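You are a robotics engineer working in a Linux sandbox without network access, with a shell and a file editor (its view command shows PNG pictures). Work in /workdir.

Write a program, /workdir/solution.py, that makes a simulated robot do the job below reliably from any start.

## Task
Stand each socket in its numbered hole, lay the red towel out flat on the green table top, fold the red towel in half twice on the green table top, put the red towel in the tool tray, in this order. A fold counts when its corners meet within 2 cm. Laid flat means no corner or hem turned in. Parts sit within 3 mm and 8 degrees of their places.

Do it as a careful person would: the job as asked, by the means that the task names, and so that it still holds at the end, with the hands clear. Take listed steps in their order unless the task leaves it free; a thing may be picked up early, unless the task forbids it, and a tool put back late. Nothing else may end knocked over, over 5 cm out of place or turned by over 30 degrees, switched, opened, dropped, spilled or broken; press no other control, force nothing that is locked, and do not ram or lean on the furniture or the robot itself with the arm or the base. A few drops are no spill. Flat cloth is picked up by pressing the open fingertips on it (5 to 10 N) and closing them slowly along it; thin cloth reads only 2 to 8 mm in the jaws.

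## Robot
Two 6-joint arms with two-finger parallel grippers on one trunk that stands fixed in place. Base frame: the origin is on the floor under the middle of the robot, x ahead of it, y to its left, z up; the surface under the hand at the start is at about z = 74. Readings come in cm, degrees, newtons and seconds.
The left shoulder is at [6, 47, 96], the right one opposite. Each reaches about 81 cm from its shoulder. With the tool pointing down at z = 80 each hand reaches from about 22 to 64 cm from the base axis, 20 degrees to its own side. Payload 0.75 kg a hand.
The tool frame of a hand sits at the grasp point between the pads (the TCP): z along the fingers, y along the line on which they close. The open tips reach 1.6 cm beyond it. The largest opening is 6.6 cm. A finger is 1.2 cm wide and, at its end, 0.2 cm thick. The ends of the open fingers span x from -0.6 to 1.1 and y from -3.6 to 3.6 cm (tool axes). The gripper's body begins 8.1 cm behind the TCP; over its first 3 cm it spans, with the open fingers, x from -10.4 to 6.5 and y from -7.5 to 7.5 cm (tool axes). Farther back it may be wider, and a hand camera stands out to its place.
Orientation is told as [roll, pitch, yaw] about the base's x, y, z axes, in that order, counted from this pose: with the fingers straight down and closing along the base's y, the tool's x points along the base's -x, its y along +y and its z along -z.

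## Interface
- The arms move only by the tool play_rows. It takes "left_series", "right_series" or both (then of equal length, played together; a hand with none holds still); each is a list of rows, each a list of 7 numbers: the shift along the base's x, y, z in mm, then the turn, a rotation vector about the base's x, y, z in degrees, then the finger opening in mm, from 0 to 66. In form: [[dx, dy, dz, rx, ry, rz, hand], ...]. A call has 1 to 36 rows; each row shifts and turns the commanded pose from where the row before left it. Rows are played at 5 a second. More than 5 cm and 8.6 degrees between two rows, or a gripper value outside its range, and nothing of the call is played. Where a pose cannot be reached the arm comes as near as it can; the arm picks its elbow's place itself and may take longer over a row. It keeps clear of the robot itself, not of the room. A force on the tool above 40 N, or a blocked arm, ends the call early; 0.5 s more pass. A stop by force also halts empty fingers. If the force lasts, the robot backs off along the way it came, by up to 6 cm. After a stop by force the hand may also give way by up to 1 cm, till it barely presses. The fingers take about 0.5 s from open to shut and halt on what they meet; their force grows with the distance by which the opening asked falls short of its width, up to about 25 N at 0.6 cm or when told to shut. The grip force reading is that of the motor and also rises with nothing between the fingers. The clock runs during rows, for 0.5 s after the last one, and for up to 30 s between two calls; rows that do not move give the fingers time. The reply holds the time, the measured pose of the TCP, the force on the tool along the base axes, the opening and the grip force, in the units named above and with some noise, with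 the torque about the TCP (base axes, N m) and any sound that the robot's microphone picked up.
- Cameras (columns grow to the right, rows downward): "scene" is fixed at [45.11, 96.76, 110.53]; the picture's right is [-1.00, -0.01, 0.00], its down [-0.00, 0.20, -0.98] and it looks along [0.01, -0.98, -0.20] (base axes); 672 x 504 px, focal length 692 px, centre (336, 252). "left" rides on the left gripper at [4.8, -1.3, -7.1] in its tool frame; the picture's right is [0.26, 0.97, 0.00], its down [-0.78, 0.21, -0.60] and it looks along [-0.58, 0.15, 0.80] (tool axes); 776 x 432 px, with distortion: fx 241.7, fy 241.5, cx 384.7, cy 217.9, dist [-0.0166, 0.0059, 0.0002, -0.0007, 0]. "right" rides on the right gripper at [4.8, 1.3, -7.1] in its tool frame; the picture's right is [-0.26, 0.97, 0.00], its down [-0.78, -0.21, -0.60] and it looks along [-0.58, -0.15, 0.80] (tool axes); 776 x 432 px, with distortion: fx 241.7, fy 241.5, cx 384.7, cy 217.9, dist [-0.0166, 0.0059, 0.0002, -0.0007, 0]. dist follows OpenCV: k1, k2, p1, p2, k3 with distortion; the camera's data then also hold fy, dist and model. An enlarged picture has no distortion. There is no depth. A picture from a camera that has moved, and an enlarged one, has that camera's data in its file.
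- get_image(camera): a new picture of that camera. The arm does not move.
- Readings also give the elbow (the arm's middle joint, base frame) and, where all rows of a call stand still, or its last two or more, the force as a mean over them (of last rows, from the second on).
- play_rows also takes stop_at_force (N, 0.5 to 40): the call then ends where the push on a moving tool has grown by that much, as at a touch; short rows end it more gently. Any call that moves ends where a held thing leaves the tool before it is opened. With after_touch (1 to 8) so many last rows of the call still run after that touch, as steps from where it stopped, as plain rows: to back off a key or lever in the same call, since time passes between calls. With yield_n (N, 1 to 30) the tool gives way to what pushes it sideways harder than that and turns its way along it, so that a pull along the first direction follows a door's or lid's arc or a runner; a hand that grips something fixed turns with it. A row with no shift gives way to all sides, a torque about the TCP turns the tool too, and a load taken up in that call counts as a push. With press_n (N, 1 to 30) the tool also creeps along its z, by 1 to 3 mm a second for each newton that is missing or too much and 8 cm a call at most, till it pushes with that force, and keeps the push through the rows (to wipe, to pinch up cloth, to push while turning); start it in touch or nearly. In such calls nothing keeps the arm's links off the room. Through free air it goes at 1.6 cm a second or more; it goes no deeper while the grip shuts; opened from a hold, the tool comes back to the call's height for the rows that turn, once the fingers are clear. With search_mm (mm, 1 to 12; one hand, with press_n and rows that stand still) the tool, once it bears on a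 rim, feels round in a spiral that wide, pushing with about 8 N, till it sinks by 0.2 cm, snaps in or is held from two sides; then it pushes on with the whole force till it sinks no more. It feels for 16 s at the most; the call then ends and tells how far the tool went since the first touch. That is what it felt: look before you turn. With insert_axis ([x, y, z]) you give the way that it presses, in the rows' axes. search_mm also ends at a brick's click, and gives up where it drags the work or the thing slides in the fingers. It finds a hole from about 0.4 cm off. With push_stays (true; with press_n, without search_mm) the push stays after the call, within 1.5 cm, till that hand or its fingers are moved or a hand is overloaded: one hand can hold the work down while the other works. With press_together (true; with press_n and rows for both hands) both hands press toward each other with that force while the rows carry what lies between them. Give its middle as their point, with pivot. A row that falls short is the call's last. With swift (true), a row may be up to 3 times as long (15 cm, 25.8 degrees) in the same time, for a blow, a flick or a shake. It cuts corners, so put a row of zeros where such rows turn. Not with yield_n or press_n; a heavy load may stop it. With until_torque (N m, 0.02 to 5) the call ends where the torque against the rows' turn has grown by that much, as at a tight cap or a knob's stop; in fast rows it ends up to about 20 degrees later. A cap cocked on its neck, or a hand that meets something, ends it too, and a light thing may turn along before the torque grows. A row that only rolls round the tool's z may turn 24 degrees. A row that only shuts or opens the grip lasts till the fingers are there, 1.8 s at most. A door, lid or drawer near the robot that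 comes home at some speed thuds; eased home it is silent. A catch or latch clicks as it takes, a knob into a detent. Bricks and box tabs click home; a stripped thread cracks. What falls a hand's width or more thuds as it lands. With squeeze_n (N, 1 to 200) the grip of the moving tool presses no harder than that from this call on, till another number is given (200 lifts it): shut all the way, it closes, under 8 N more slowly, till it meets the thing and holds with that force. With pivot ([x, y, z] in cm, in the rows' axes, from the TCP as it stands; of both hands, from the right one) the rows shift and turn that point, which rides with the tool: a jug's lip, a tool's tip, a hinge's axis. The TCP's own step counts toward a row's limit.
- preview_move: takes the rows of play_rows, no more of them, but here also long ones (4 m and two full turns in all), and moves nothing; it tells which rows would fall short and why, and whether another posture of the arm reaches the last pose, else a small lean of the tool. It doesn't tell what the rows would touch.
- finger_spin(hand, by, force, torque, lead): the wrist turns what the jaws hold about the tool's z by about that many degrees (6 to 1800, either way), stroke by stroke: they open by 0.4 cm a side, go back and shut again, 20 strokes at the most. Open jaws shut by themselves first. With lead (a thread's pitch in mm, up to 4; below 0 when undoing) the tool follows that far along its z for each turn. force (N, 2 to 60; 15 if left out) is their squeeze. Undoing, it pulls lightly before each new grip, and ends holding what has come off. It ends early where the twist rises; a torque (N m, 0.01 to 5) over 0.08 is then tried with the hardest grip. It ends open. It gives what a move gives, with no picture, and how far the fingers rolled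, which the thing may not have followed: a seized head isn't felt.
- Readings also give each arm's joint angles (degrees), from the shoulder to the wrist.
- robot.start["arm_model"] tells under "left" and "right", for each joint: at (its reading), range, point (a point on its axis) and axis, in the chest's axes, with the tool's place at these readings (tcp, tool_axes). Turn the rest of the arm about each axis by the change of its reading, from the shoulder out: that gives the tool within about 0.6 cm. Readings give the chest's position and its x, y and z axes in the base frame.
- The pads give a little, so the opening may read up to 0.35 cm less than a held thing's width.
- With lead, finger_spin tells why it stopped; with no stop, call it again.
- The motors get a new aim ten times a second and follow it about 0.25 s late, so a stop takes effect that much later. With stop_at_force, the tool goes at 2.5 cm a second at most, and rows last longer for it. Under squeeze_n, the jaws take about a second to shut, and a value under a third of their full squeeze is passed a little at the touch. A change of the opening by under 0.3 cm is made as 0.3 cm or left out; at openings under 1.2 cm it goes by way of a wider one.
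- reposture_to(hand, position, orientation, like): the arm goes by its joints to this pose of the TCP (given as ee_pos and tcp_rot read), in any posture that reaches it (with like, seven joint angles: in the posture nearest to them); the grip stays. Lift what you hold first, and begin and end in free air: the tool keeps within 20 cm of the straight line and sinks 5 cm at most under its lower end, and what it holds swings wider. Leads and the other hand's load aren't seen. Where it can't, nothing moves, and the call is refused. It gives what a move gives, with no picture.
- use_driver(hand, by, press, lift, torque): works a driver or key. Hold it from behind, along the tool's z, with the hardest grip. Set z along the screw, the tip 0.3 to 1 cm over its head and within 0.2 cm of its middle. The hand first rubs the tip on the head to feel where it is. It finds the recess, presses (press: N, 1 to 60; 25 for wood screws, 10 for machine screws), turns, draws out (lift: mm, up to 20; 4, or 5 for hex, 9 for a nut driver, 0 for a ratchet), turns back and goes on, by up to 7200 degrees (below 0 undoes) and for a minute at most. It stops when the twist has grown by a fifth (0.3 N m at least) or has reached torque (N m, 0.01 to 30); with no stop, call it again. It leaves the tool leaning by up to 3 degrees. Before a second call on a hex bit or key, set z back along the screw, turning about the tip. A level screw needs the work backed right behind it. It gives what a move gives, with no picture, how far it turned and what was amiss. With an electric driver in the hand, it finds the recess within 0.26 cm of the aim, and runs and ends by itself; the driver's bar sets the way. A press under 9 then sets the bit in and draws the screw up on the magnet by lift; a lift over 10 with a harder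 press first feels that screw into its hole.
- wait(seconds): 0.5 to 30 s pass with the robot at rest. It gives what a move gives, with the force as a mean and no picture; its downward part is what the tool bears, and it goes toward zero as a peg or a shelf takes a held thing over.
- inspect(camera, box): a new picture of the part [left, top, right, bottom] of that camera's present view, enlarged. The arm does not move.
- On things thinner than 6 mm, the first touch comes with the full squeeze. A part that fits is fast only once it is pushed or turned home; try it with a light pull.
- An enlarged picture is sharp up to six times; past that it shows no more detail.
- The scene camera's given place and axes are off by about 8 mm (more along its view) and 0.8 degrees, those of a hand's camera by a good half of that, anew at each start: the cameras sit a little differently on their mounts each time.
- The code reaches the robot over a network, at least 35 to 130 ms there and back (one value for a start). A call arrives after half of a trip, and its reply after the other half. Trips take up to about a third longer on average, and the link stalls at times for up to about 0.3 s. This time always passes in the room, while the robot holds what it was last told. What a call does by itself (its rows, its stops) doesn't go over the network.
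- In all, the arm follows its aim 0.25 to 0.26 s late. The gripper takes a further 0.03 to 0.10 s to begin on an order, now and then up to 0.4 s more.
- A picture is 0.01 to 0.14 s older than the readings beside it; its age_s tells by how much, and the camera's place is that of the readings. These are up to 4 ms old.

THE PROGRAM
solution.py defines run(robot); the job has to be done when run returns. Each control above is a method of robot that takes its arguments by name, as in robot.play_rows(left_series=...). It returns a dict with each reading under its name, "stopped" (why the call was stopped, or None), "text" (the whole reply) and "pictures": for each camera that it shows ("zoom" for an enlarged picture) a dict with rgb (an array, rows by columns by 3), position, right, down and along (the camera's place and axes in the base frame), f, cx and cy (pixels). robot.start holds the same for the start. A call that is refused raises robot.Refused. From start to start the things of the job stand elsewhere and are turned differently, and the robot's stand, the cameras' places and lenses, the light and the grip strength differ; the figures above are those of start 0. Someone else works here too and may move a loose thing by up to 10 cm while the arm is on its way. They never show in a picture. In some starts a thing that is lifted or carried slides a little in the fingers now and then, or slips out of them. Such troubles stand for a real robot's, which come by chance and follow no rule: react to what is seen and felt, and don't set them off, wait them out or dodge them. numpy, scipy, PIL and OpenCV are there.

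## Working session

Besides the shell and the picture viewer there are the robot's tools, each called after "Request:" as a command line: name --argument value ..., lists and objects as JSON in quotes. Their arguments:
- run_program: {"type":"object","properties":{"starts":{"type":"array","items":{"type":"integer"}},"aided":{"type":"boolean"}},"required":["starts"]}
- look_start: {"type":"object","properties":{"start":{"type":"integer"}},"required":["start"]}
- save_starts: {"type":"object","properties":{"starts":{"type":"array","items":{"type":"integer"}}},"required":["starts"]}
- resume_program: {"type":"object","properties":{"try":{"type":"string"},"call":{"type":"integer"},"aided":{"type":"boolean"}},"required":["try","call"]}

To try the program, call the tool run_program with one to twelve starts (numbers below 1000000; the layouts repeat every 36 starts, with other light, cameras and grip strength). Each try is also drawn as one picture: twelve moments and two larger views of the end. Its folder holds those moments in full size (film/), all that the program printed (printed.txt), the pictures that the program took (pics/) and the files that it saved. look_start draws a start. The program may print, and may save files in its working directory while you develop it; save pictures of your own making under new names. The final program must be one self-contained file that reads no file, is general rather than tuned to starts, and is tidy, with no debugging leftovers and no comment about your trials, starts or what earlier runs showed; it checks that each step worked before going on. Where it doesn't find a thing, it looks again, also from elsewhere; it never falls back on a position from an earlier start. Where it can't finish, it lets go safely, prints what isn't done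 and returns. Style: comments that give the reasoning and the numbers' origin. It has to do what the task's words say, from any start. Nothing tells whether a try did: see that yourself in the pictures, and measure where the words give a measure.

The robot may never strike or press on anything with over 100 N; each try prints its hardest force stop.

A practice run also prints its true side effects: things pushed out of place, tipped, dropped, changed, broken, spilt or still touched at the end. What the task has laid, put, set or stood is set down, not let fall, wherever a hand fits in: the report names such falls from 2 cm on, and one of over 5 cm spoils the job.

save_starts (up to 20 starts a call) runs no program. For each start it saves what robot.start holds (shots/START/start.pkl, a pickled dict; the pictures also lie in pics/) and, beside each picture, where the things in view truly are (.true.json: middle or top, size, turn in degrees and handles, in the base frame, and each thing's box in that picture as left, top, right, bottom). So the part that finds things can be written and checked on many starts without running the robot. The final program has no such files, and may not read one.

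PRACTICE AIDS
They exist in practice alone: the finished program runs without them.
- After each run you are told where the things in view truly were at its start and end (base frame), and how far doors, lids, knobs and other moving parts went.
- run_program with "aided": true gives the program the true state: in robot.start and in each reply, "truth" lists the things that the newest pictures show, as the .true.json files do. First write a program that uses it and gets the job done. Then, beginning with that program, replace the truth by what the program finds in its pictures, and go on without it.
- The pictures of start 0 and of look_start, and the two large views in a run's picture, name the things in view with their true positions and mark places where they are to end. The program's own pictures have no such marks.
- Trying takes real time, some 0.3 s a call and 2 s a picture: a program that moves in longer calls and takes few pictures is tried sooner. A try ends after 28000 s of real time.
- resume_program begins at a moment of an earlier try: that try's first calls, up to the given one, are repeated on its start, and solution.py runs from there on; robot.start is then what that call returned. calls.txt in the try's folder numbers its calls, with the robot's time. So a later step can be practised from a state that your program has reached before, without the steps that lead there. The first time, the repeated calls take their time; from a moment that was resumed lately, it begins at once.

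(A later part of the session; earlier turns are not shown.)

```bash
cd /workdir/dev; cat p2_vision.py
```

```text
from p1_core import *  # dev


# ---------------------------------------------------------------------------- finding the hard things

# The parts, measured in close pictures. Sockets and holes go from the 13 to the 27.
SOCKET_NAMES = (13, 17, 19, 22, 27)
SOCKET_WIDTHS = np.array([2.16, 2.42, 2.70, 3.08, 3.72])
SOCKET_HEIGHT, CHAMFER = 3.8, 0.1
BLOCK_SIZE, BLOCK_TOP, HOLE_DEPTH = np.array([24.0, 6.2]), TABLE + 2.6, 1.6
HOLES = np.array([[-9.78, 0.7], [-5.61, 0.7], [-1.15, 0.7], [3.61, 0.7], [8.86, 0.7]])
HOLE_WIDTHS = np.array([2.28, 2.55, 2.83, 3.19, 3.82])
TRAY_SIZE, TRAY_FLOOR, TRAY_RIM = np.array([28.5, 22.5]), TABLE + 0.4, TABLE + 2.2


# The part of the room that the hands can work in.
BENCH_LOW, BENCH_HIGH = (20, -70), (95, 45)


def placed(pose, points):
    """Points of a thing's own plan, put where the thing lies; its pose is (x, y, yaw)."""
    return pose[:2] + np.asarray(points, float) @ about_z(pose[2])[:2, :2].T


def own(pose, points):
    """The reverse of placed()."""
    return (np.asarray(points)[..., :2] - pose[:2]) @ about_z(pose[2])[:2, :2]


def beyond(pose, size, points):
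    """How far points lie outside a rectangle; below zero inside it."""
    return (np.abs(own(pose, points)) - size / 2).max(-1)


def ring(radius, count=32):
    """Points round a circle, counterclockwise."""
    return radius * direction(np.arange(count) * 2 * np.pi / count).T


def border(size, step=0.5):
    """Points round a rectangle, counterclockwise."""
    corners = np.array([[1, 1], [-1, 1], [-1, -1], [1, -1], [1, 1]]) * size / 2
    return np.concatenate([np.linspace(a, b, int(norm(b - a) / step), endpoint=False)
                           for a, b in zip(corners, corners[1:])])


def pieces(line, closed=True):
    """The short straight pieces of a line, each as its two ends."""
    return np.stack([line, np.roll(line, -1, 0)], 1)[:None if closed else -1]


def edge_profiles(view, image, outline, span):
    """Across each piece of an outline, from span pixels to its left to as many to its right: by
    how much the image falls (or, if it has colours, differs) within 2.5 pixels. Also gives the
    pieces' middles in the picture, their normals and the steps along these."""
    ends = view.pixels(outline)
    along = unit(ends[:, 1] - ends[:, 0])
    middles, normals = ends.mean(1), np.stack([-along[:, 1], along[:, 0]], -1)
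    steps = np.arange(-span - 1.25, span + 1.3, 0.25)
    line = middles[:, None] + steps[:, None] * normals[:, None]
    profile = cv2.remap(image, line.astype(np.float32), None, cv2.INTER_CUBIC, borderValue=[np.nan] * 3)
    fall = np.nan_to_num(profile[:, :-10] - profile[:, 10:])
    return fall if image.ndim == 2 else norm(fall), middles, normals, steps[5:-5]


def fit_outline(view, image, outline, start, spread, reach, least):
    """Lay a thing's outline(values) on the edges in a picture. Edges are sought within reach
    pixels, and count if the image falls by least there. spread tells how far each value may be
    expected from its start. Gives the values, and which pieces lie on an edge."""
    values, spread = np.array(start, float), np.array(spread, float)
    for span in (reach, max(reach / 2, 2), 2, 2):
        fall, middles, normals, steps = edge_profiles(view, image, outline(values), span)
        # The middle of the steepest stretch is steadier than its single steepest point.
        near = np.abs(steps - steps[fall.argmax(1), None]) <= 1.5
        share = near * np.maximum(fall - 0.7 * fall.max(1, keepdims=True), 0)
        goal = (middles * normals).sum(1) + share @ steps / (share.sum(1) + 1e-9)
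        seen = (fall.max(1) > least) & (np.abs(steps[fall.argmax(1)]) < span - 0.1)

        def misses(trial):
            return (view.pixels(outline(trial)).mean(1) * normals).sum(1) - goal

        for scale in (span / 2, span / 4 + 0.2, 0.6):
            miss = misses(values)
            slopes = np.array([(misses(values + step) - miss) / 1e-3 for step in np.diag(1e-3 * spread)])
            weight = seen / (1 + (miss / scale) ** 2)
            values = values - spread * np.linalg.solve((slopes * weight) @ slopes.T + np.eye(len(values)),
                                                       slopes @ (weight * miss) + (values - start) / spread)
    return values, seen & (np.abs(misses(values)) < 1.0)


# Points round one finger, from its inner face outward, with 3 mm to spare (tool axes).
FINGER = np.array([[-0.8, -0.25, 1.9], [1.0, -0.25, 1.9], [1.0, 0.7, 1.9], [-0.8, 0.7, 1.9], [2.2, 3.5, -2.5],
                   [-2.5, -0.3, -8.0], [2.0, -0.3, -8.0], [3.2, 5.0, -6.0], [-2.5, 5.0, -8.0]])


def unhidden(view):
    """The pixels of a view that its own fingers leave free."""
    place, axes = view.arm.forward(view.read + view.arm.errors[:6])
    camera, camera_axes = view.pose()
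    free = np.ones(view.rgb.shape[:2], np.uint8)
    for side in (-1, 1):
        points = place + ((FINGER + [0, view.opening / 2, 0]) * [1, side, 1]) @ axes.T
        # The fingers begin beside the lens; what lies there is drawn as if a cm in front of it.
        points += np.outer(np.maximum(1 - (points - camera) @ camera_axes[:, 2], 0), camera_axes[:, 2])
        cv2.fillConvexPoly(free, cv2.convexHull(view.pixels(points).astype(np.int32)), 0)
    return free > 0


def smooth_colours(view):
    return cv2.GaussianBlur((view.rgb * view.arm.balance / 255).astype(np.float32), (0, 0), 0.6)


def warmth(view):
    """Red less blue: high on wood and on the tray, about zero on the table, on steel and in holes."""
    colours = smooth_colours(view)
    return colours[..., 0] - colours[..., 2]


def wood_or_tray(view):
    """Wood (hue 29 to 36) and tray (39 to 50) are both far more saturated than the walls (0.3)."""
    hue, saturation, _ = view.colours()
    warm = warmth(view) * ((hue > 18) & (hue < 62) & (saturation > 0.42))
    # The holes are wood as well, but not half as bright as the top beside them.
    return (warm > 0.05) & (warm > 0.5 * cv2.dilate(cv2.blur(warm, (3, 3)), disc(14)))


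def best_match(plan, image, pattern, radius, yaws):
    """The pose at which pattern(own points) agrees best with a plan view, and that score."""
    count = int(radius / plan.cell)
    grid = plan.cell * np.stack(np.mgrid[-count:count + 1, -count:count + 1], -1)
    best = (-np.inf, None)
    for yaw in yaws:
        kernel = pattern(own(np.array([0, 0, yaw]), grid)).astype(np.float32)
        score = cv2.filter2D(image.astype(np.float32), -1, kernel, borderType=cv2.BORDER_CONSTANT)
        if score.max() > best[0]:
            best = score.max(), np.r_[plan.place(np.unravel_index(score.argmax(), score.shape)), yaw]
    return best[1], best[0]


def block_points(block, points):
    """Points of the block's top in space. Its pose goes on with the top's height and slopes as a
    picture shows them: they take up what the calibration has left of the camera's errors."""
    return at_height(placed(block, points), 0) + UP * (block[3] + points @ block[4:])[..., None]


def refine_block(view, block, empty, reach=0.8):
    """The block's pose from its edges, and how many cm of them agree with it. The edges are the
    rims of the empty holes, and those edges of the top that hide their side face."""
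    camera, edge = view.pose()[0], pieces(border(BLOCK_SIZE))
    a, b = edge[:, 1] - edge[:, 0], own(block, camera) - edge[:, 0]
    lines = np.concatenate([edge[a[:, 0] * b[:, 1] - a[:, 1] * b[:, 0] > 0]]
                           + [pieces(HOLES[i] + ring(HOLE_WIDTHS[i] / 2)[::-1]) for i in empty])
    pixels = reach * view.focal[0] / norm(at_height(block[:2], BLOCK_TOP) - camera)
    block, good = fit_outline(view, warmth(view), lambda pose: block_points(pose, lines),
                              np.r_[block[:4], 0, 0], (1, 1, 0.1, 0.1, 0.003, 0.003),
                              min(pixels, 14), 0.035)
    return block, norm(lines[good, 1] - lines[good, 0]).sum()


def find_block(views, empty):
    """The block: a strip of wood with a row of holes, with no wood or tray beside it."""
    plan = Plan(BENCH_LOW, BENCH_HIGH, 0.3)
    wood = np.max([view.from_above(plan, BLOCK_TOP, wood_or_tray(view).astype(np.float32))
                   * view.sees(plan, BLOCK_TOP, 2.6) for view in views], axis=0)

    def pattern(points):
        outside = beyond(np.zeros(3), BLOCK_SIZE, points)
        holes = [norm(points - hole) < width / 2 for hole, width in zip(HOLES, HOLE_WIDTHS)]
        top = (outside < 0) & ~np.any(holes, 0)
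        bare = 0.5 * ((outside > 0) & (outside < 1.5)) + sum(holes[i] for i in empty)
        return top / top.sum() - 1.3 * bare / bare.sum()

    rough, _ = best_match(plan, wood, pattern, 14.5, np.arange(0, 360, 5) * DEG)
    # The strip may be matched end for end, or one hole along, if fingers hide an end: edges decide.
    guesses = [np.r_[placed(rough, [shift, 0]), rough[2] + half, BLOCK_TOP]
               for shift in (0, -4.6, 4.6) for half in (0, np.pi)]
    block, length = max((refine_block(view, guess, empty) for view in views for guess in guesses),
                        key=lambda fit: fit[1])
    note('find_block', block, length)  # dev
    return block if length > 22 + 4 * len(empty) else None


def socket_outline(foot, axis, width, camera, hidden):
    """What a camera sees of a socket's outline: the top rim, both flanks and the foot's near half,
    unless a hole hides so much of its height."""
    to_camera = camera - foot
    near = unit(to_camera - (to_camera @ axis) * axis)
    across = np.cross(axis, near)
    flank = np.arccos(min(width / 2 / (to_camera @ near), 1))

    def points(angles, heights, radius=width / 2):
        angles, heights = np.broadcast_arrays(angles, heights)
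        return (foot + radius * (np.outer(np.cos(angles), near) + np.outer(np.sin(angles), across))
                + np.outer(heights, axis))

    front, low = np.linspace(-flank, flank, 19), np.linspace(hidden + 0.2, 2.4, 11)
    lines = [points(np.linspace(0.8, 2 * np.pi - 0.8, 25), SOCKET_HEIGHT, width / 2 - CHAMFER),
             points(front / 2, SOCKET_HEIGHT, width / 2 - CHAMFER)[::2], points(front, SOCKET_HEIGHT - CHAMFER)[::2],
             points(flank, low), points(-flank, low)] + ([] if hidden else [points(front, CHAMFER)])
    return np.concatenate([pieces(line, closed=False) for line in lines])


def refine_socket(view, foot, axis, width, spread, hidden=0):
    """A socket near the fingers, from a guess: its foot, its axis and the share of its outline
    that was found. spread: how far it may be off along x, y and z, and turned in the jaws."""
    camera, image = view.pose()[0], smooth_colours(view)
    jaws = view.arm.forward(view.read + view.arm.errors[:6])[1][:, 1]

    def moved(values):
        turned = turn(jaws * values[3]) @ axis
        return foot + values[:3] + 0.8 * SOCKET_HEIGHT * (axis - turned), turned

    def outline(values):
        return socket_outline(*moved(values), width, camera, hidden)

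    def score(values):
        # The root keeps a few strong edges of other things from outweighing the whole outline.
        return np.sqrt(edge_profiles(view, image, outline(values), 0)[0]).mean() - 0.002 * ((values / spread) ** 2).sum()

    values, trials = np.zeros(4), np.random.default_rng(0).normal(size=(250, 4))
    for scale in (1.0, 0.4, 0.15):
        values = max([values, *(values + scale * trials * spread)], key=score)
    values, good = fit_outline(view, image, outline, values, spread, 2, 0.04)
    return *moved(values), good.mean()


def find_tray(views):
    """The tray's pose: the one large yellow patch."""
    plan = Plan(BENCH_LOW, BENCH_HIGH, 0.3)
    votes = 0
    for view in views:
        hue, saturation, value = view.colours()
        yellow = (hue > 36) & (hue < 62) & (saturation > 0.55) & (value > 0.08)
        votes += view.from_above(plan, TRAY_RIM, np.float32(yellow) - view.green()) * view.sees(plan, TRAY_RIM, 2.0)

    def pattern(points):
        outside = beyond(np.zeros(3), TRAY_SIZE, points)
        return ((outside < 0) * 2.0 - (outside < 2)) / (outside < 0).sum()

    tray, score = best_match(plan, np.clip(votes, -1, 1), pattern, 21, np.arange(0, 180, 3) * DEG)
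    note('find_tray', tray, score)  # dev
    return tray if score > 0.5 else None


def find_wall(views):
    """The y at which the green top ends on the right, where a wall stands."""
    plan = Plan((30, -80), (80, -30), 0.25)
    green = np.max([view.from_above(plan, TABLE, np.uint8(view.green() & (view.colours()[1] > 0.22)))
                    * view.sees(plan, TABLE, 2.0) for view in views], axis=0)
    green = cv2.morphologyEx(green, cv2.MORPH_OPEN, disc(3))
    # Things hide the edge in places, but never show green beyond it.
    return plan.place([0, np.percentile(green.argmax(1)[green.any(1)], 15)])[1]


def find_front(views):
    """The x at which the green top begins, in front of the robot."""
    plan = Plan((15, -25), (45, 25), 0.25)
    green = np.max([view.from_above(plan, TABLE, np.uint8(view.green() & (view.colours()[1] > 0.22) & unhidden(view)))
                    * view.sees(plan, TABLE, 2.0) for view in views], axis=0)
    green = cv2.morphologyEx(green, cv2.MORPH_OPEN, disc(3))
    return plan.place([np.percentile(green.argmax(0)[green.any(0)], 8), 0])[0]


def find_red(views, plan):
    """The points of a plan that the red towel covers or hides."""
    return plan.points[np.any([view.from_above(plan, TABLE + 1, np.uint8(view.red())) * view.sees(plan, TABLE, 2.0)
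                               for view in views], axis=0)]


def socket_tops(view, top):
    """Tops of standing sockets at this height, as (x, y, width). Their sides mirror the tray, but
    their tops mirror the ceiling: each is a colourless disc with yellow all round."""
    camera = view.pose()[0]
    plan = Plan.around(camera, min(1.8 * (camera[2] - top), 35), 0.08)
    warm = warmth(view)
    # The second term in the divisor keeps the noise of black pixels from counting as colour.
    tint = warm / (view.colours()[2] + 0.25 * cv2.dilate(cv2.blur(warm, (5, 5)), disc(20)) + 0.01)
    plain = cv2.morphologyEx(view.from_above(plan, top, np.uint8(tint < 0.38)), cv2.MORPH_OPEN, disc(1))
    count, labels, stats, _ = cv2.connectedComponentsWithStats(plain)
    found = []
    for label in range(1, count):
        if not 1.2 < stats[label, cv2.CC_STAT_AREA] * plan.cell ** 2 < 15:
            continue
        hull = cv2.convexHull(np.argwhere(labels == label))
        centre, radius = cv2.minEnclosingCircle(hull)
        if cv2.contourArea(hull) < 0.6 * np.pi * radius ** 2:
            continue
        guess = np.r_[plan.place(centre), 2 * np.sqrt(cv2.contourArea(hull) / np.pi) * plan.cell]
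        circle, good = fit_outline(view, -tint, lambda c: at_height(pieces(c[:2] + ring(c[2] / 2)), top),
                                   guess, (0.5, 0.5, 0.5), 4, 0.15)
        if good.mean() > 0.6 and 1.6 < circle[2] < 4.2:
            found.append(circle)
    return found


def find_sockets(views, tray):
    """The sockets that stand in the tray, from the narrowest to the widest."""
    groups = []
    for view in views:
        for circle in socket_tops(view, TRAY_FLOOR + SOCKET_HEIGHT):
            if beyond(tray, TRAY_SIZE, circle) < 0:
                group = next((group for group in groups if norm(group[0][:2] - circle[:2]) < 1.2), None)
                groups.append([circle]) if group is None else group.append(circle)
    return sorted((np.median(group, axis=0) for group in groups), key=lambda circle: circle[2])
```

Request:
run_program --starts '[0,1,2,5,8,11,14,16,20,26,29,33]' --aided true

```text
start 0: the program ran to its end; ended at 395 s after 230 calls; force stops 0; side effects: none; picture: runs/018_start0/film.png
truly, at the start (base frame, cm): socket block middle [77.5, -44.6, 75.3], turned 77.0 degrees; thirteen millimetre socket middle [54.6, -42.2, 76.3], turned -2.0 degrees; seventeen millimetre socket middle [38.7, -52.1, 76.3], turned -2.0 degrees; nineteen millimetre socket middle [46.9, -46.9, 76.3], turned -2.0 degrees; twenty-two millimetre socket middle [54.2, -52.6, 76.3], turned -2.0 degrees; twenty-seven millimetre socket middle [39.6, -41.6, 76.3], turned -2.0 degrees; red towel middle [54.6, -22.7, 75.8], its own corners [[49.1, -19.0, 74.1], [43.8, -29.2, 75.4], [61.3, -28.1, 74.1], [65.0, -9.6, 74.1]], 32% lying open; green table top top [65.0, 7.7, 74.0], turned 90.0 degrees; tray top [47.4, -46.9, 74.4], turned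 -2.0 degrees; tool tray middle [47.4, -46.9, 75.1], turned -2.0 degrees
truly, at the end (base frame, cm): socket block middle [77.5, -44.6, 75.3], turned 77.0 degrees; thirteen millimetre socket middle [54.6, -42.2, 76.3], turned -2.0 degrees; seventeen millimetre socket middle [38.7, -52.1, 76.3], turned -2.0 degrees; nineteen millimetre socket middle [46.9, -46.9, 76.3], turned -2.0 degrees; twenty-two millimetre socket middle [54.2, -52.6, 76.3], turned -2.0 degrees; twenty-seven millimetre socket middle [39.6, -41.6, 76.3], turned -2.0 degrees; red towel middle [56.0, 2.0, 75.0], its own corners [[58.1, -10.6, 74.1], [63.2, -8.4, 74.1], [57.7, 21.0, 74.1], [47.9, 12.3, 74.1]], 48% lying open; green table top top [65.0, 7.7, 74.0], turned 90.0 degrees; tray top [47.4, -46.9, 74.4], turned -2.0 degrees; tool tray middle [47.4, -46.9, 75.1], turned -2.0 degrees
calls 230 t 395.1 wall 1252

start 1: the program ran to its end; ended at 427 s after 251 calls; force stops 0; side effects: none; picture: runs/018_start1/film.png
truly, at the start (base frame, cm): socket block middle [65.6, -42.7, 75.3], turned -29.0 degrees; thirteen millimetre socket middle [44.3, -53.4, 76.3], turned -86.0 degrees; seventeen millimetre socket middle [32.9, -38.6, 76.3], turned -86.0 degrees; nineteen millimetre socket middle [38.8, -46.2, 76.3], turned -86.0 degrees; twenty-two millimetre socket middle [33.8, -54.0, 76.3], turned -86.0 degrees; twenty-seven millimetre socket middle [43.4, -38.4, 76.3], turned -86.0 degrees; red towel middle [47.9, -16.1, 75.8], its own corners [[44.8, -13.4, 74.1], [38.8, -23.4, 77.6], [44.0, -22.3, 75.7], [63.0, -10.2, 74.1]], 29% lying open; green table top top [60.0, 7.7, 74.0], turned 90.0 degrees; tray top [38.9, -46.7, 74.4], turned -86.0 degrees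; tool tray middle [38.9, -46.7, 75.1], turned -86.0 degrees
truly, at the end (base frame, cm): socket block middle [65.6, -42.7, 75.3], turned -29.0 degrees; thirteen millimetre socket middle [44.3, -53.4, 76.3], turned -86.0 degrees; seventeen millimetre socket middle [32.9, -38.6, 76.3], turned -86.0 degrees; nineteen millimetre socket middle [38.8, -46.2, 76.3], turned -86.0 degrees; twenty-two millimetre socket middle [33.8, -54.0, 76.3], turned -86.0 degrees; twenty-seven millimetre socket middle [43.4, -38.4, 76.3], turned -86.0 degrees; red towel middle [45.2, -12.4, 75.2], its own corners [[45.6, -20.5, 74.2], [47.5, -24.6, 74.6], [52.3, 7.6, 74.6], [45.2, -9.9, 74.1]], 27% lying open; green table top top [60.0, 7.7, 74.0], turned 90.0 degrees; tray top [38.9, -46.7, 74.4], turned -86.0 degrees; tool tray middle [38.9, -46.7, 75.1], turned -86.0 degrees
calls 251 t 426.6 wall 1317

start 2: the program ran to its end; ended at 387 s after 217 calls; force stops 0; side effects: none; picture: runs/018_start2/film.png
truly, at the start (base frame, cm): socket block middle [64.3, -48.0, 75.3], turned -59.0 degrees; thirteen millimetre socket middle [46.8, -55.2, 76.3], turned -90.0 degrees; seventeen millimetre socket middle [36.4, -39.6, 76.3], turned -90.0 degrees; nineteen millimetre socket middle [41.8, -47.7, 76.3], turned -90.0 degrees; twenty-two millimetre socket middle [36.3, -55.1, 76.3], turned -90.0 degrees; twenty-seven millimetre socket middle [46.9, -40.2, 76.3], turned -90.0 degrees; red towel middle [49.4, -16.1, 75.6], its own corners [[45.2, -17.6, 74.1], [44.3, -26.8, 77.6], [50.2, -27.5, 74.1], [59.7, -5.2, 74.1]], 29% lying open; green table top top [60.0, 7.7, 74.0], turned 90.0 degrees; tray top [41.8, -48.2, 74.4], turned -90.0 degrees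; tool tray middle [41.8, -48.2, 75.1], turned -90.0 degrees
truly, at the end (base frame, cm): socket block middle [64.3, -48.0, 75.3], turned -59.0 degrees; thirteen millimetre socket middle [46.8, -55.2, 76.3], turned -90.0 degrees; seventeen millimetre socket middle [36.4, -39.6, 76.3], turned -90.0 degrees; nineteen millimetre socket middle [41.8, -47.7, 76.3], turned -90.0 degrees; twenty-two millimetre socket middle [36.3, -55.1, 76.3], turned -90.0 degrees; twenty-seven millimetre socket middle [46.9, -40.2, 76.3], turned -90.0 degrees; red towel middle [43.6, 1.2, 74.2], its own corners [[56.4, 21.8, 74.4], [28.3, 19.7, 75.0], [30.1, -18.6, 74.1], [59.5, -17.1, 74.6]], 98% lying open; green table top top [60.0, 7.7, 74.0], turned 90.0 degrees; tray top [41.8, -48.2, 74.4], turned -90.0 degrees
calls 217 t 387.3 wall 1093

start 5: the program ran to its end; ended at 418 s after 230 calls; force stops 0; side effects: none; picture: runs/018_start5/film.png
truly, at the start (base frame, cm): socket block middle [71.2, -38.2, 75.3], turned 97.0 degrees; thirteen millimetre socket middle [44.8, -54.8, 76.3], turned -95.0 degrees; seventeen millimetre socket middle [35.8, -38.4, 76.3], turned -95.0 degrees; nineteen millimetre socket middle [40.5, -46.8, 76.3], turned -95.0 degrees; twenty-two millimetre socket middle [34.4, -53.8, 76.3], turned -95.0 degrees; twenty-seven millimetre socket middle [46.2, -39.8, 76.3], turned -95.0 degrees; red towel middle [45.0, -16.9, 75.7], its own corners [[41.6, -14.8, 74.1], [36.0, -25.2, 77.6], [47.6, -31.8, 74.1], [57.1, -9.3, 74.1]], 33% lying open; green table top top [60.0, 7.7, 74.0], turned 90.0 degrees; tray top [40.5, -47.3, 74.4], turned -95.0 degrees; tool tray middle [40.5, -47.3, 75.1], turned -95.0 degrees
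truly, at the end (base frame, cm): socket block middle [71.2, -38.2, 75.3], turned 97.0 degrees; thirteen millimetre socket middle [44.8, -54.8, 76.3], turned -95.0 degrees; seventeen millimetre socket middle [35.8, -38.4, 76.3], turned -95.0 degrees; nineteen millimetre socket middle [40.5, -46.8, 76.3], turned -95.0 degrees; twenty-two millimetre socket middle [34.4, -53.8, 76.3], turned -95.0 degrees; twenty-seven millimetre socket middle [46.2, -39.8, 76.3], turned -95.0 degrees; red towel middle [40.2, -5.6, 75.3], its own corners [[42.8, -6.6, 74.1], [43.3, -3.6, 74.1], [32.0, 6.6, 74.1], [32.8, 2.8, 74.2]], 24% lying open; green table top top [60.0, 7.7, 74.0], turned 90.0 degrees; tray top [40.5, -47.3, 74.4], turned -95.0 degrees; tool tray middle [40.5, -47.3, 75.1], turned -95.0 degrees
calls 230 t 417.7 wall 1324

start 8: the program ran to its end; ended at 385 s after 205 calls; force stops 0; side effects: none; picture: runs/018_start8/film.png
truly, at the start (base frame, cm): socket block middle [69.4, -48.0, 75.3], turned -57.0 degrees; thirteen millimetre socket middle [44.9, -55.0, 76.3], turned -90.0 degrees; seventeen millimetre socket middle [34.3, -39.6, 76.3], turned -90.0 degrees; nineteen millimetre socket middle [39.8, -47.6, 76.3], turned -90.0 degrees; twenty-two millimetre socket middle [34.4, -55.1, 76.3], turned -90.0 degrees; twenty-seven millimetre socket middle [44.8, -40.0, 76.3], turned -90.0 degrees; red towel middle [45.8, -18.3, 75.7], its own corners [[42.1, -18.7, 74.1], [43.0, -29.8, 77.7], [50.4, -27.5, 75.0], [50.7, -4.1, 74.1]], 30% lying open; green table top top [60.0, 7.7, 74.0], turned 90.0 degrees; tray top [39.8, -48.1, 74.4], turned -90.0 degrees; tool tray middle [39.8, -48.1, 75.1], turned -90.0 degrees
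truly, at the end (base frame, cm): socket block middle [69.4, -48.0, 75.3], turned -57.0 degrees; thirteen millimetre socket middle [44.9, -55.0, 76.3], turned -90.0 degrees; seventeen millimetre socket middle [34.3, -39.6, 76.3], turned -90.0 degrees; nineteen millimetre socket middle [39.8, -47.6, 76.3], turned -90.0 degrees; twenty-two millimetre socket middle [34.4, -55.1, 76.3], turned -90.0 degrees; twenty-seven millimetre socket middle [44.8, -40.0, 76.3], turned -90.0 degrees; red towel middle [44.6, -10.3, 75.5], its own corners [[36.5, -3.7, 74.1], [40.1, -2.6, 74.6], [39.3, -4.9, 74.1], [44.4, -7.2, 74.1]], 25% lying open; green table top top [60.0, 7.7, 74.0], turned 90.0 degrees; tray top [39.8, -48.1, 74.4], turned -90.0 degrees
calls 205 t 384.7 wall 1145

start 11: the program ran to its end; ended at 414 s after 232 calls; force stops 0; side effects: none; picture: runs/018_start11/film.png
truly, at the start (base frame, cm): socket block middle [76.1, -42.7, 75.3], turned 139.0 degrees; thirteen millimetre socket middle [43.9, -53.2, 76.3], turned -89.0 degrees; seventeen millimetre socket middle [33.2, -37.8, 76.3], turned -89.0 degrees; nineteen millimetre socket middle [38.8, -45.7, 76.3], turned -89.0 degrees; twenty-two millimetre socket middle [33.4, -53.3, 76.3], turned -89.0 degrees; twenty-seven millimetre socket middle [43.7, -38.2, 76.3], turned -89.0 degrees; red towel middle [46.4, -16.0, 75.8], its own corners [[43.3, -13.4, 74.1], [37.8, -24.6, 77.6], [44.4, -24.0, 75.4], [61.9, -9.2, 74.1]], 32% lying open; green table top top [60.0, 7.7, 74.0], turned 90.0 degrees; tray top [38.8, -46.2, 74.4], turned -89.0 degrees; tool tray middle [38.8, -46.2, 75.1], turned -89.0 degrees
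truly, at the end (base frame, cm): socket block middle [76.1, -42.7, 75.3], turned 139.0 degrees; thirteen millimetre socket middle [43.9, -53.2, 76.3], turned -89.0 degrees; seventeen millimetre socket middle [33.2, -37.8, 76.3], turned -89.0 degrees; nineteen millimetre socket middle [38.8, -45.7, 76.3], turned -89.0 degrees; twenty-two millimetre socket middle [33.4, -53.3, 76.3], turned -89.0 degrees; twenty-seven millimetre socket middle [43.7, -38.2, 76.3], turned -89.0 degrees; red towel middle [49.6, -2.1, 74.6], its own corners [[57.6, 20.1, 74.8], [32.0, 9.9, 74.4], [50.5, -24.2, 74.7], [56.1, -17.2, 74.1]], 65% lying open; green table top top [60.0, 7.7, 74.0], turned 90.0 degrees; tray top [38.8, -46.2, 74.4], turned -89.0 degrees; tool tray middle [38.8, -46.2, 75.1], turned -89.0 degrees
calls 232 t 413.6 wall 1271

start 14: the program ran to its end; ended at 422 s after 225 calls; force stops 0; side effects: none; picture: runs/018_start14/film.png
truly, at the start (base frame, cm): socket block middle [74.7, -42.3, 75.3], turned 28.0 degrees; thirteen millimetre socket middle [44.6, -53.3, 76.3], turned -88.0 degrees; seventeen millimetre socket middle [33.6, -38.1, 76.3], turned -88.0 degrees; nineteen millimetre socket middle [39.4, -45.9, 76.3], turned -88.0 degrees; twenty-two millimetre socket middle [34.2, -53.6, 76.3], turned -88.0 degrees; twenty-seven millimetre socket middle [44.1, -38.3, 76.3], turned -88.0 degrees; red towel middle [47.7, -13.5, 75.6], its own corners [[43.2, -12.1, 74.1], [42.6, -24.8, 77.6], [50.8, -23.8, 74.1], [58.1, -3.5, 74.1]], 32% lying open; green table top top [60.0, 7.7, 74.0], turned 90.0 degrees; tray top [39.4, -46.4, 74.4], turned -88.0 degrees; tool tray middle [39.4, -46.4, 75.1], turned -88.0 degrees
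truly, at the end (base frame, cm): socket block middle [74.7, -42.3, 75.3], turned 28.0 degrees; thirteen millimetre socket middle [44.6, -53.3, 76.3], turned -88.0 degrees; seventeen millimetre socket middle [33.6, -38.1, 76.3], turned -88.0 degrees; nineteen millimetre socket middle [39.4, -45.9, 76.3], turned -88.0 degrees; twenty-two millimetre socket middle [34.2, -53.6, 76.3], turned -88.0 degrees; twenty-seven millimetre socket middle [44.1, -38.3, 76.3], turned -88.0 degrees; red towel middle [48.3, -1.7, 74.4], its own corners [[59.3, 19.8, 74.1], [32.1, 14.0, 75.4], [41.5, -18.3, 74.1], [59.1, -18.5, 74.1]], 80% lying open; green table top top [60.0, 7.7, 74.0], turned 90.0 degrees; tray top [39.4, -46.4, 74.4], turned -88.0 degrees; tool tray middle [39.4, -46.4, 75.1], turned -88.0 degrees
calls 225 t 421.3 wall 1352

start 16: the program ran to its end; ended at 412 s after 242 calls; force stops 0; side effects: none; picture: runs/018_start16/film.png
truly, at the start (base frame, cm): socket block middle [75.0, -50.1, 75.3], turned -178.0 degrees; thirteen millimetre socket middle [43.1, -55.2, 76.3], turned -91.0 degrees; seventeen millimetre socket middle [32.8, -39.6, 76.3], turned -91.0 degrees; nineteen millimetre socket middle [38.2, -47.6, 76.3], turned -91.0 degrees; twenty-two millimetre socket middle [32.6, -55.1, 76.3], turned -91.0 degrees; twenty-seven millimetre socket middle [43.3, -40.2, 76.3], turned -91.0 degrees; red towel middle [51.2, -15.2, 75.7], its own corners [[46.8, -16.0, 74.1], [44.7, -26.1, 77.6], [50.4, -23.3, 74.1], [60.2, -6.3, 74.1]], 28% lying open; green table top top [60.0, 7.7, 74.0], turned 90.0 degrees; tray top [38.2, -48.1, 74.4], turned -91.0 degrees; tool tray middle [38.2, -48.1, 75.1], turned -91.0 degrees
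truly, at the end (base frame, cm): socket block middle [75.0, -50.1, 75.3], turned -178.0 degrees; thirteen millimetre socket middle [43.1, -55.2, 76.3], turned -91.0 degrees; seventeen millimetre socket middle [32.8, -39.6, 76.3], turned -91.0 degrees; nineteen millimetre socket middle [38.2, -47.6, 76.3], turned -91.0 degrees; twenty-two millimetre socket middle [32.6, -55.1, 76.3], turned -91.0 degrees; twenty-seven millimetre socket middle [43.3, -40.2, 76.3], turned -91.0 degrees; red towel middle [43.9, 1.5, 74.2], its own corners [[28.1, -17.3, 74.2], [57.0, -18.2, 75.6], [59.8, 20.1, 74.1], [30.6, 21.6, 74.3]], 99% lying open; green table top top [60.0, 7.7, 74.0], turned 90.0 degrees; tray top [38.2, -48.1, 74.4], turned -91.0 degrees
calls 242 t 411.6 wall 1250

start 20: the program ran to its end; ended at 429 s after 226 calls; force stops 0; side effects: none; picture: runs/018_start20/film.png
truly, at the start (base frame, cm): socket block middle [68.0, -49.9, 75.3], turned -53.0 degrees; thirteen millimetre socket middle [36.4, -42.3, 76.3], turned 93.0 degrees; seventeen millimetre socket middle [47.8, -57.2, 76.3], turned 93.0 degrees; nineteen millimetre socket middle [41.8, -49.5, 76.3], turned 93.0 degrees; twenty-two millimetre socket middle [46.9, -41.7, 76.3], turned 93.0 degrees; twenty-seven millimetre socket middle [37.3, -57.3, 76.3], turned 93.0 degrees; red towel middle [45.8, -18.8, 75.4], its own corners [[41.2, -16.2, 74.1], [38.6, -28.5, 77.6], [49.0, -29.6, 74.1], [56.0, -8.1, 74.1]], 35% lying open; green table top top [60.0, 7.7, 74.0], turned 90.0 degrees; tray top [41.8, -49.0, 74.4], turned 93.0 degrees; tool tray middle [41.8, -49.0, 75.1], turned 93.0 degrees
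truly, at the end (base frame, cm): socket block middle [68.0, -49.9, 75.3], turned -53.0 degrees; thirteen millimetre socket middle [36.4, -42.3, 76.3], turned 93.0 degrees; seventeen millimetre socket middle [47.8, -57.2, 76.3], turned 93.0 degrees; nineteen millimetre socket middle [41.8, -49.5, 76.3], turned 93.0 degrees; twenty-two millimetre socket middle [46.9, -41.7, 76.3], turned 93.0 degrees; twenty-seven millimetre socket middle [37.3, -57.3, 76.3], turned 93.0 degrees; red towel middle [55.5, 7.3, 75.3], its own corners [[51.2, 24.4, 74.1], [49.1, 6.9, 74.1], [57.1, -7.6, 74.7], [53.9, 5.9, 74.4]], 28% lying open; green table top top [60.0, 7.7, 74.0], turned 90.0 degrees; tray top [41.8, -49.0, 74.4], turned 93.0 degrees
calls 226 t 429.1 wall 1202

start 26: the program ran to its end; ended at 410 s after 225 calls; force stops 0; side effects: none; picture: runs/018_start26/film.png
truly, at the start (base frame, cm): socket block middle [70.8, -45.9, 75.3], turned 99.0 degrees; thirteen millimetre socket middle [45.1, -54.9, 76.3], turned -89.0 degrees; seventeen millimetre socket middle [34.4, -39.5, 76.3], turned -89.0 degrees; nineteen millimetre socket middle [40.0, -47.4, 76.3], turned -89.0 degrees; twenty-two millimetre socket middle [34.6, -55.0, 76.3], turned -89.0 degrees; twenty-seven millimetre socket middle [44.9, -39.9, 76.3], turned -89.0 degrees; red towel middle [48.3, -17.0, 75.8], its own corners [[43.9, -16.9, 74.1], [41.1, -28.2, 77.1], [50.3, -23.2, 74.1], [55.2, -2.7, 74.1]], 26% lying open; green table top top [60.0, 7.7, 74.0], turned 90.0 degrees; tray top [40.0, -47.9, 74.4], turned -89.0 degrees; tool tray middle [40.0, -47.9, 75.1], turned -89.0 degrees
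truly, at the end (base frame, cm): socket block middle [70.8, -45.9, 75.3], turned 99.0 degrees; thirteen millimetre socket middle [45.1, -54.9, 76.3], turned -89.0 degrees; seventeen millimetre socket middle [34.4, -39.5, 76.3], turned -89.0 degrees; nineteen millimetre socket middle [40.0, -47.4, 76.3], turned -89.0 degrees; twenty-two millimetre socket middle [34.6, -55.0, 76.3], turned -89.0 degrees; twenty-seven millimetre socket middle [44.9, -39.9, 76.3], turned -89.0 degrees; red towel middle [53.7, -4.5, 74.7], its own corners [[50.5, -8.1, 74.1], [59.5, 10.6, 74.5], [46.8, 6.8, 74.1], [43.6, -21.2, 74.2]], 40% lying open; green table top top [60.0, 7.7, 74.0], turned 90.0 degrees; tray top [40.0, -47.9, 74.4], turned -89.0 degrees
calls 225 t 409.8 wall 1337

start 29: the program ran to its end; ended at 384 s after 204 calls; force stops 0; side effects: none; picture: runs/018_start29/film.png
truly, at the start (base frame, cm): socket block middle [62.9, -51.2, 75.3], turned 99.0 degrees; thirteen millimetre socket middle [45.1, -54.2, 76.3], turned -90.0 degrees; seventeen millimetre socket middle [34.7, -38.6, 76.3], turned -90.0 degrees; nineteen millimetre socket middle [40.1, -46.7, 76.3], turned -90.0 degrees; twenty-two millimetre socket middle [34.6, -54.1, 76.3], turned -90.0 degrees; twenty-seven millimetre socket middle [45.2, -39.2, 76.3], turned -90.0 degrees; red towel middle [46.8, -17.8, 75.7], its own corners [[43.7, -14.5, 74.1], [35.4, -24.3, 77.6], [47.2, -32.4, 74.1], [61.9, -10.4, 74.1]], 36% lying open; green table top top [60.0, 7.7, 74.0], turned 90.0 degrees; tray top [40.1, -47.2, 74.4], turned -90.0 degrees; tool tray middle [40.1, -47.2, 75.1], turned -90.0 degrees
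truly, at the end (base frame, cm): socket block middle [62.9, -51.2, 75.3], turned 99.0 degrees; thirteen millimetre socket middle [45.1, -54.2, 76.3], turned -90.0 degrees; seventeen millimetre socket middle [34.7, -38.6, 76.3], turned -90.0 degrees; nineteen millimetre socket middle [40.1, -46.7, 76.3], turned -90.0 degrees; twenty-two millimetre socket middle [34.6, -54.1, 76.3], turned -90.0 degrees; twenty-seven millimetre socket middle [45.2, -39.2, 76.3], turned -90.0 degrees; red towel middle [46.6, 2.2, 76.0], its own corners [[44.1, -8.6, 74.1], [37.1, 3.2, 74.7], [39.8, 11.1, 74.1], [46.5, 10.2, 74.1]], 18% lying open; green table top top [60.0, 7.7, 74.0], turned 90.0 degrees; tray top [40.1, -47.2, 74.4], turned -90.0 degrees
calls 204 t 383.5 wall 1217

start 33: the program ran to its end; ended at 383 s after 301 calls; force stops 0; side effects: none; picture: runs/018_start33/film.png
truly, at the start (base frame, cm): socket block middle [68.8, -44.8, 75.3], turned -124.0 degrees; thirteen millimetre socket middle [47.3, -55.3, 76.3], turned -92.0 degrees; seventeen millimetre socket middle [37.3, -39.5, 76.3], turned -92.0 degrees; nineteen millimetre socket middle [42.5, -47.6, 76.3], turned -92.0 degrees; twenty-two millimetre socket middle [36.8, -55.0, 76.3], turned -92.0 degrees; twenty-seven millimetre socket middle [47.8, -40.3, 76.3], turned -92.0 degrees; red towel middle [53.5, -19.0, 75.7], its own corners [[49.7, -20.4, 74.1], [47.7, -30.1, 77.6], [59.2, -31.3, 74.1], [62.8, -9.8, 74.1]], 31% lying open; green table top top [60.0, 7.7, 74.0], turned 90.0 degrees; tray top [42.5, -48.1, 74.4], turned -92.0 degrees; tool tray middle [42.5, -48.1, 75.1], turned -92.0 degrees
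truly, at the end (base frame, cm): socket block middle [68.8, -44.8, 75.3], turned -124.0 degrees; thirteen millimetre socket middle [47.3, -55.3, 76.3], turned -92.0 degrees; seventeen millimetre socket middle [37.3, -39.5, 76.3], turned -92.0 degrees; nineteen millimetre socket middle [42.5, -47.6, 76.3], turned -92.0 degrees; twenty-two millimetre socket middle [36.8, -55.0, 76.3], turned -92.0 degrees; twenty-seven millimetre socket middle [47.8, -40.3, 76.3], turned -92.0 degrees; red towel middle [41.4, 5.9, 74.6], its own corners [[44.7, 11.5, 74.1], [39.7, 18.9, 74.1], [31.2, -15.6, 74.1], [57.4, -5.7, 74.1]], 65% lying open; green table top top [60.0, 7.7, 74.0], turned 90.0 degrees; tray top [42.5, -48.1, 74.4], turned -92.0 degrees
calls 301 t 382.6 wall 774
```

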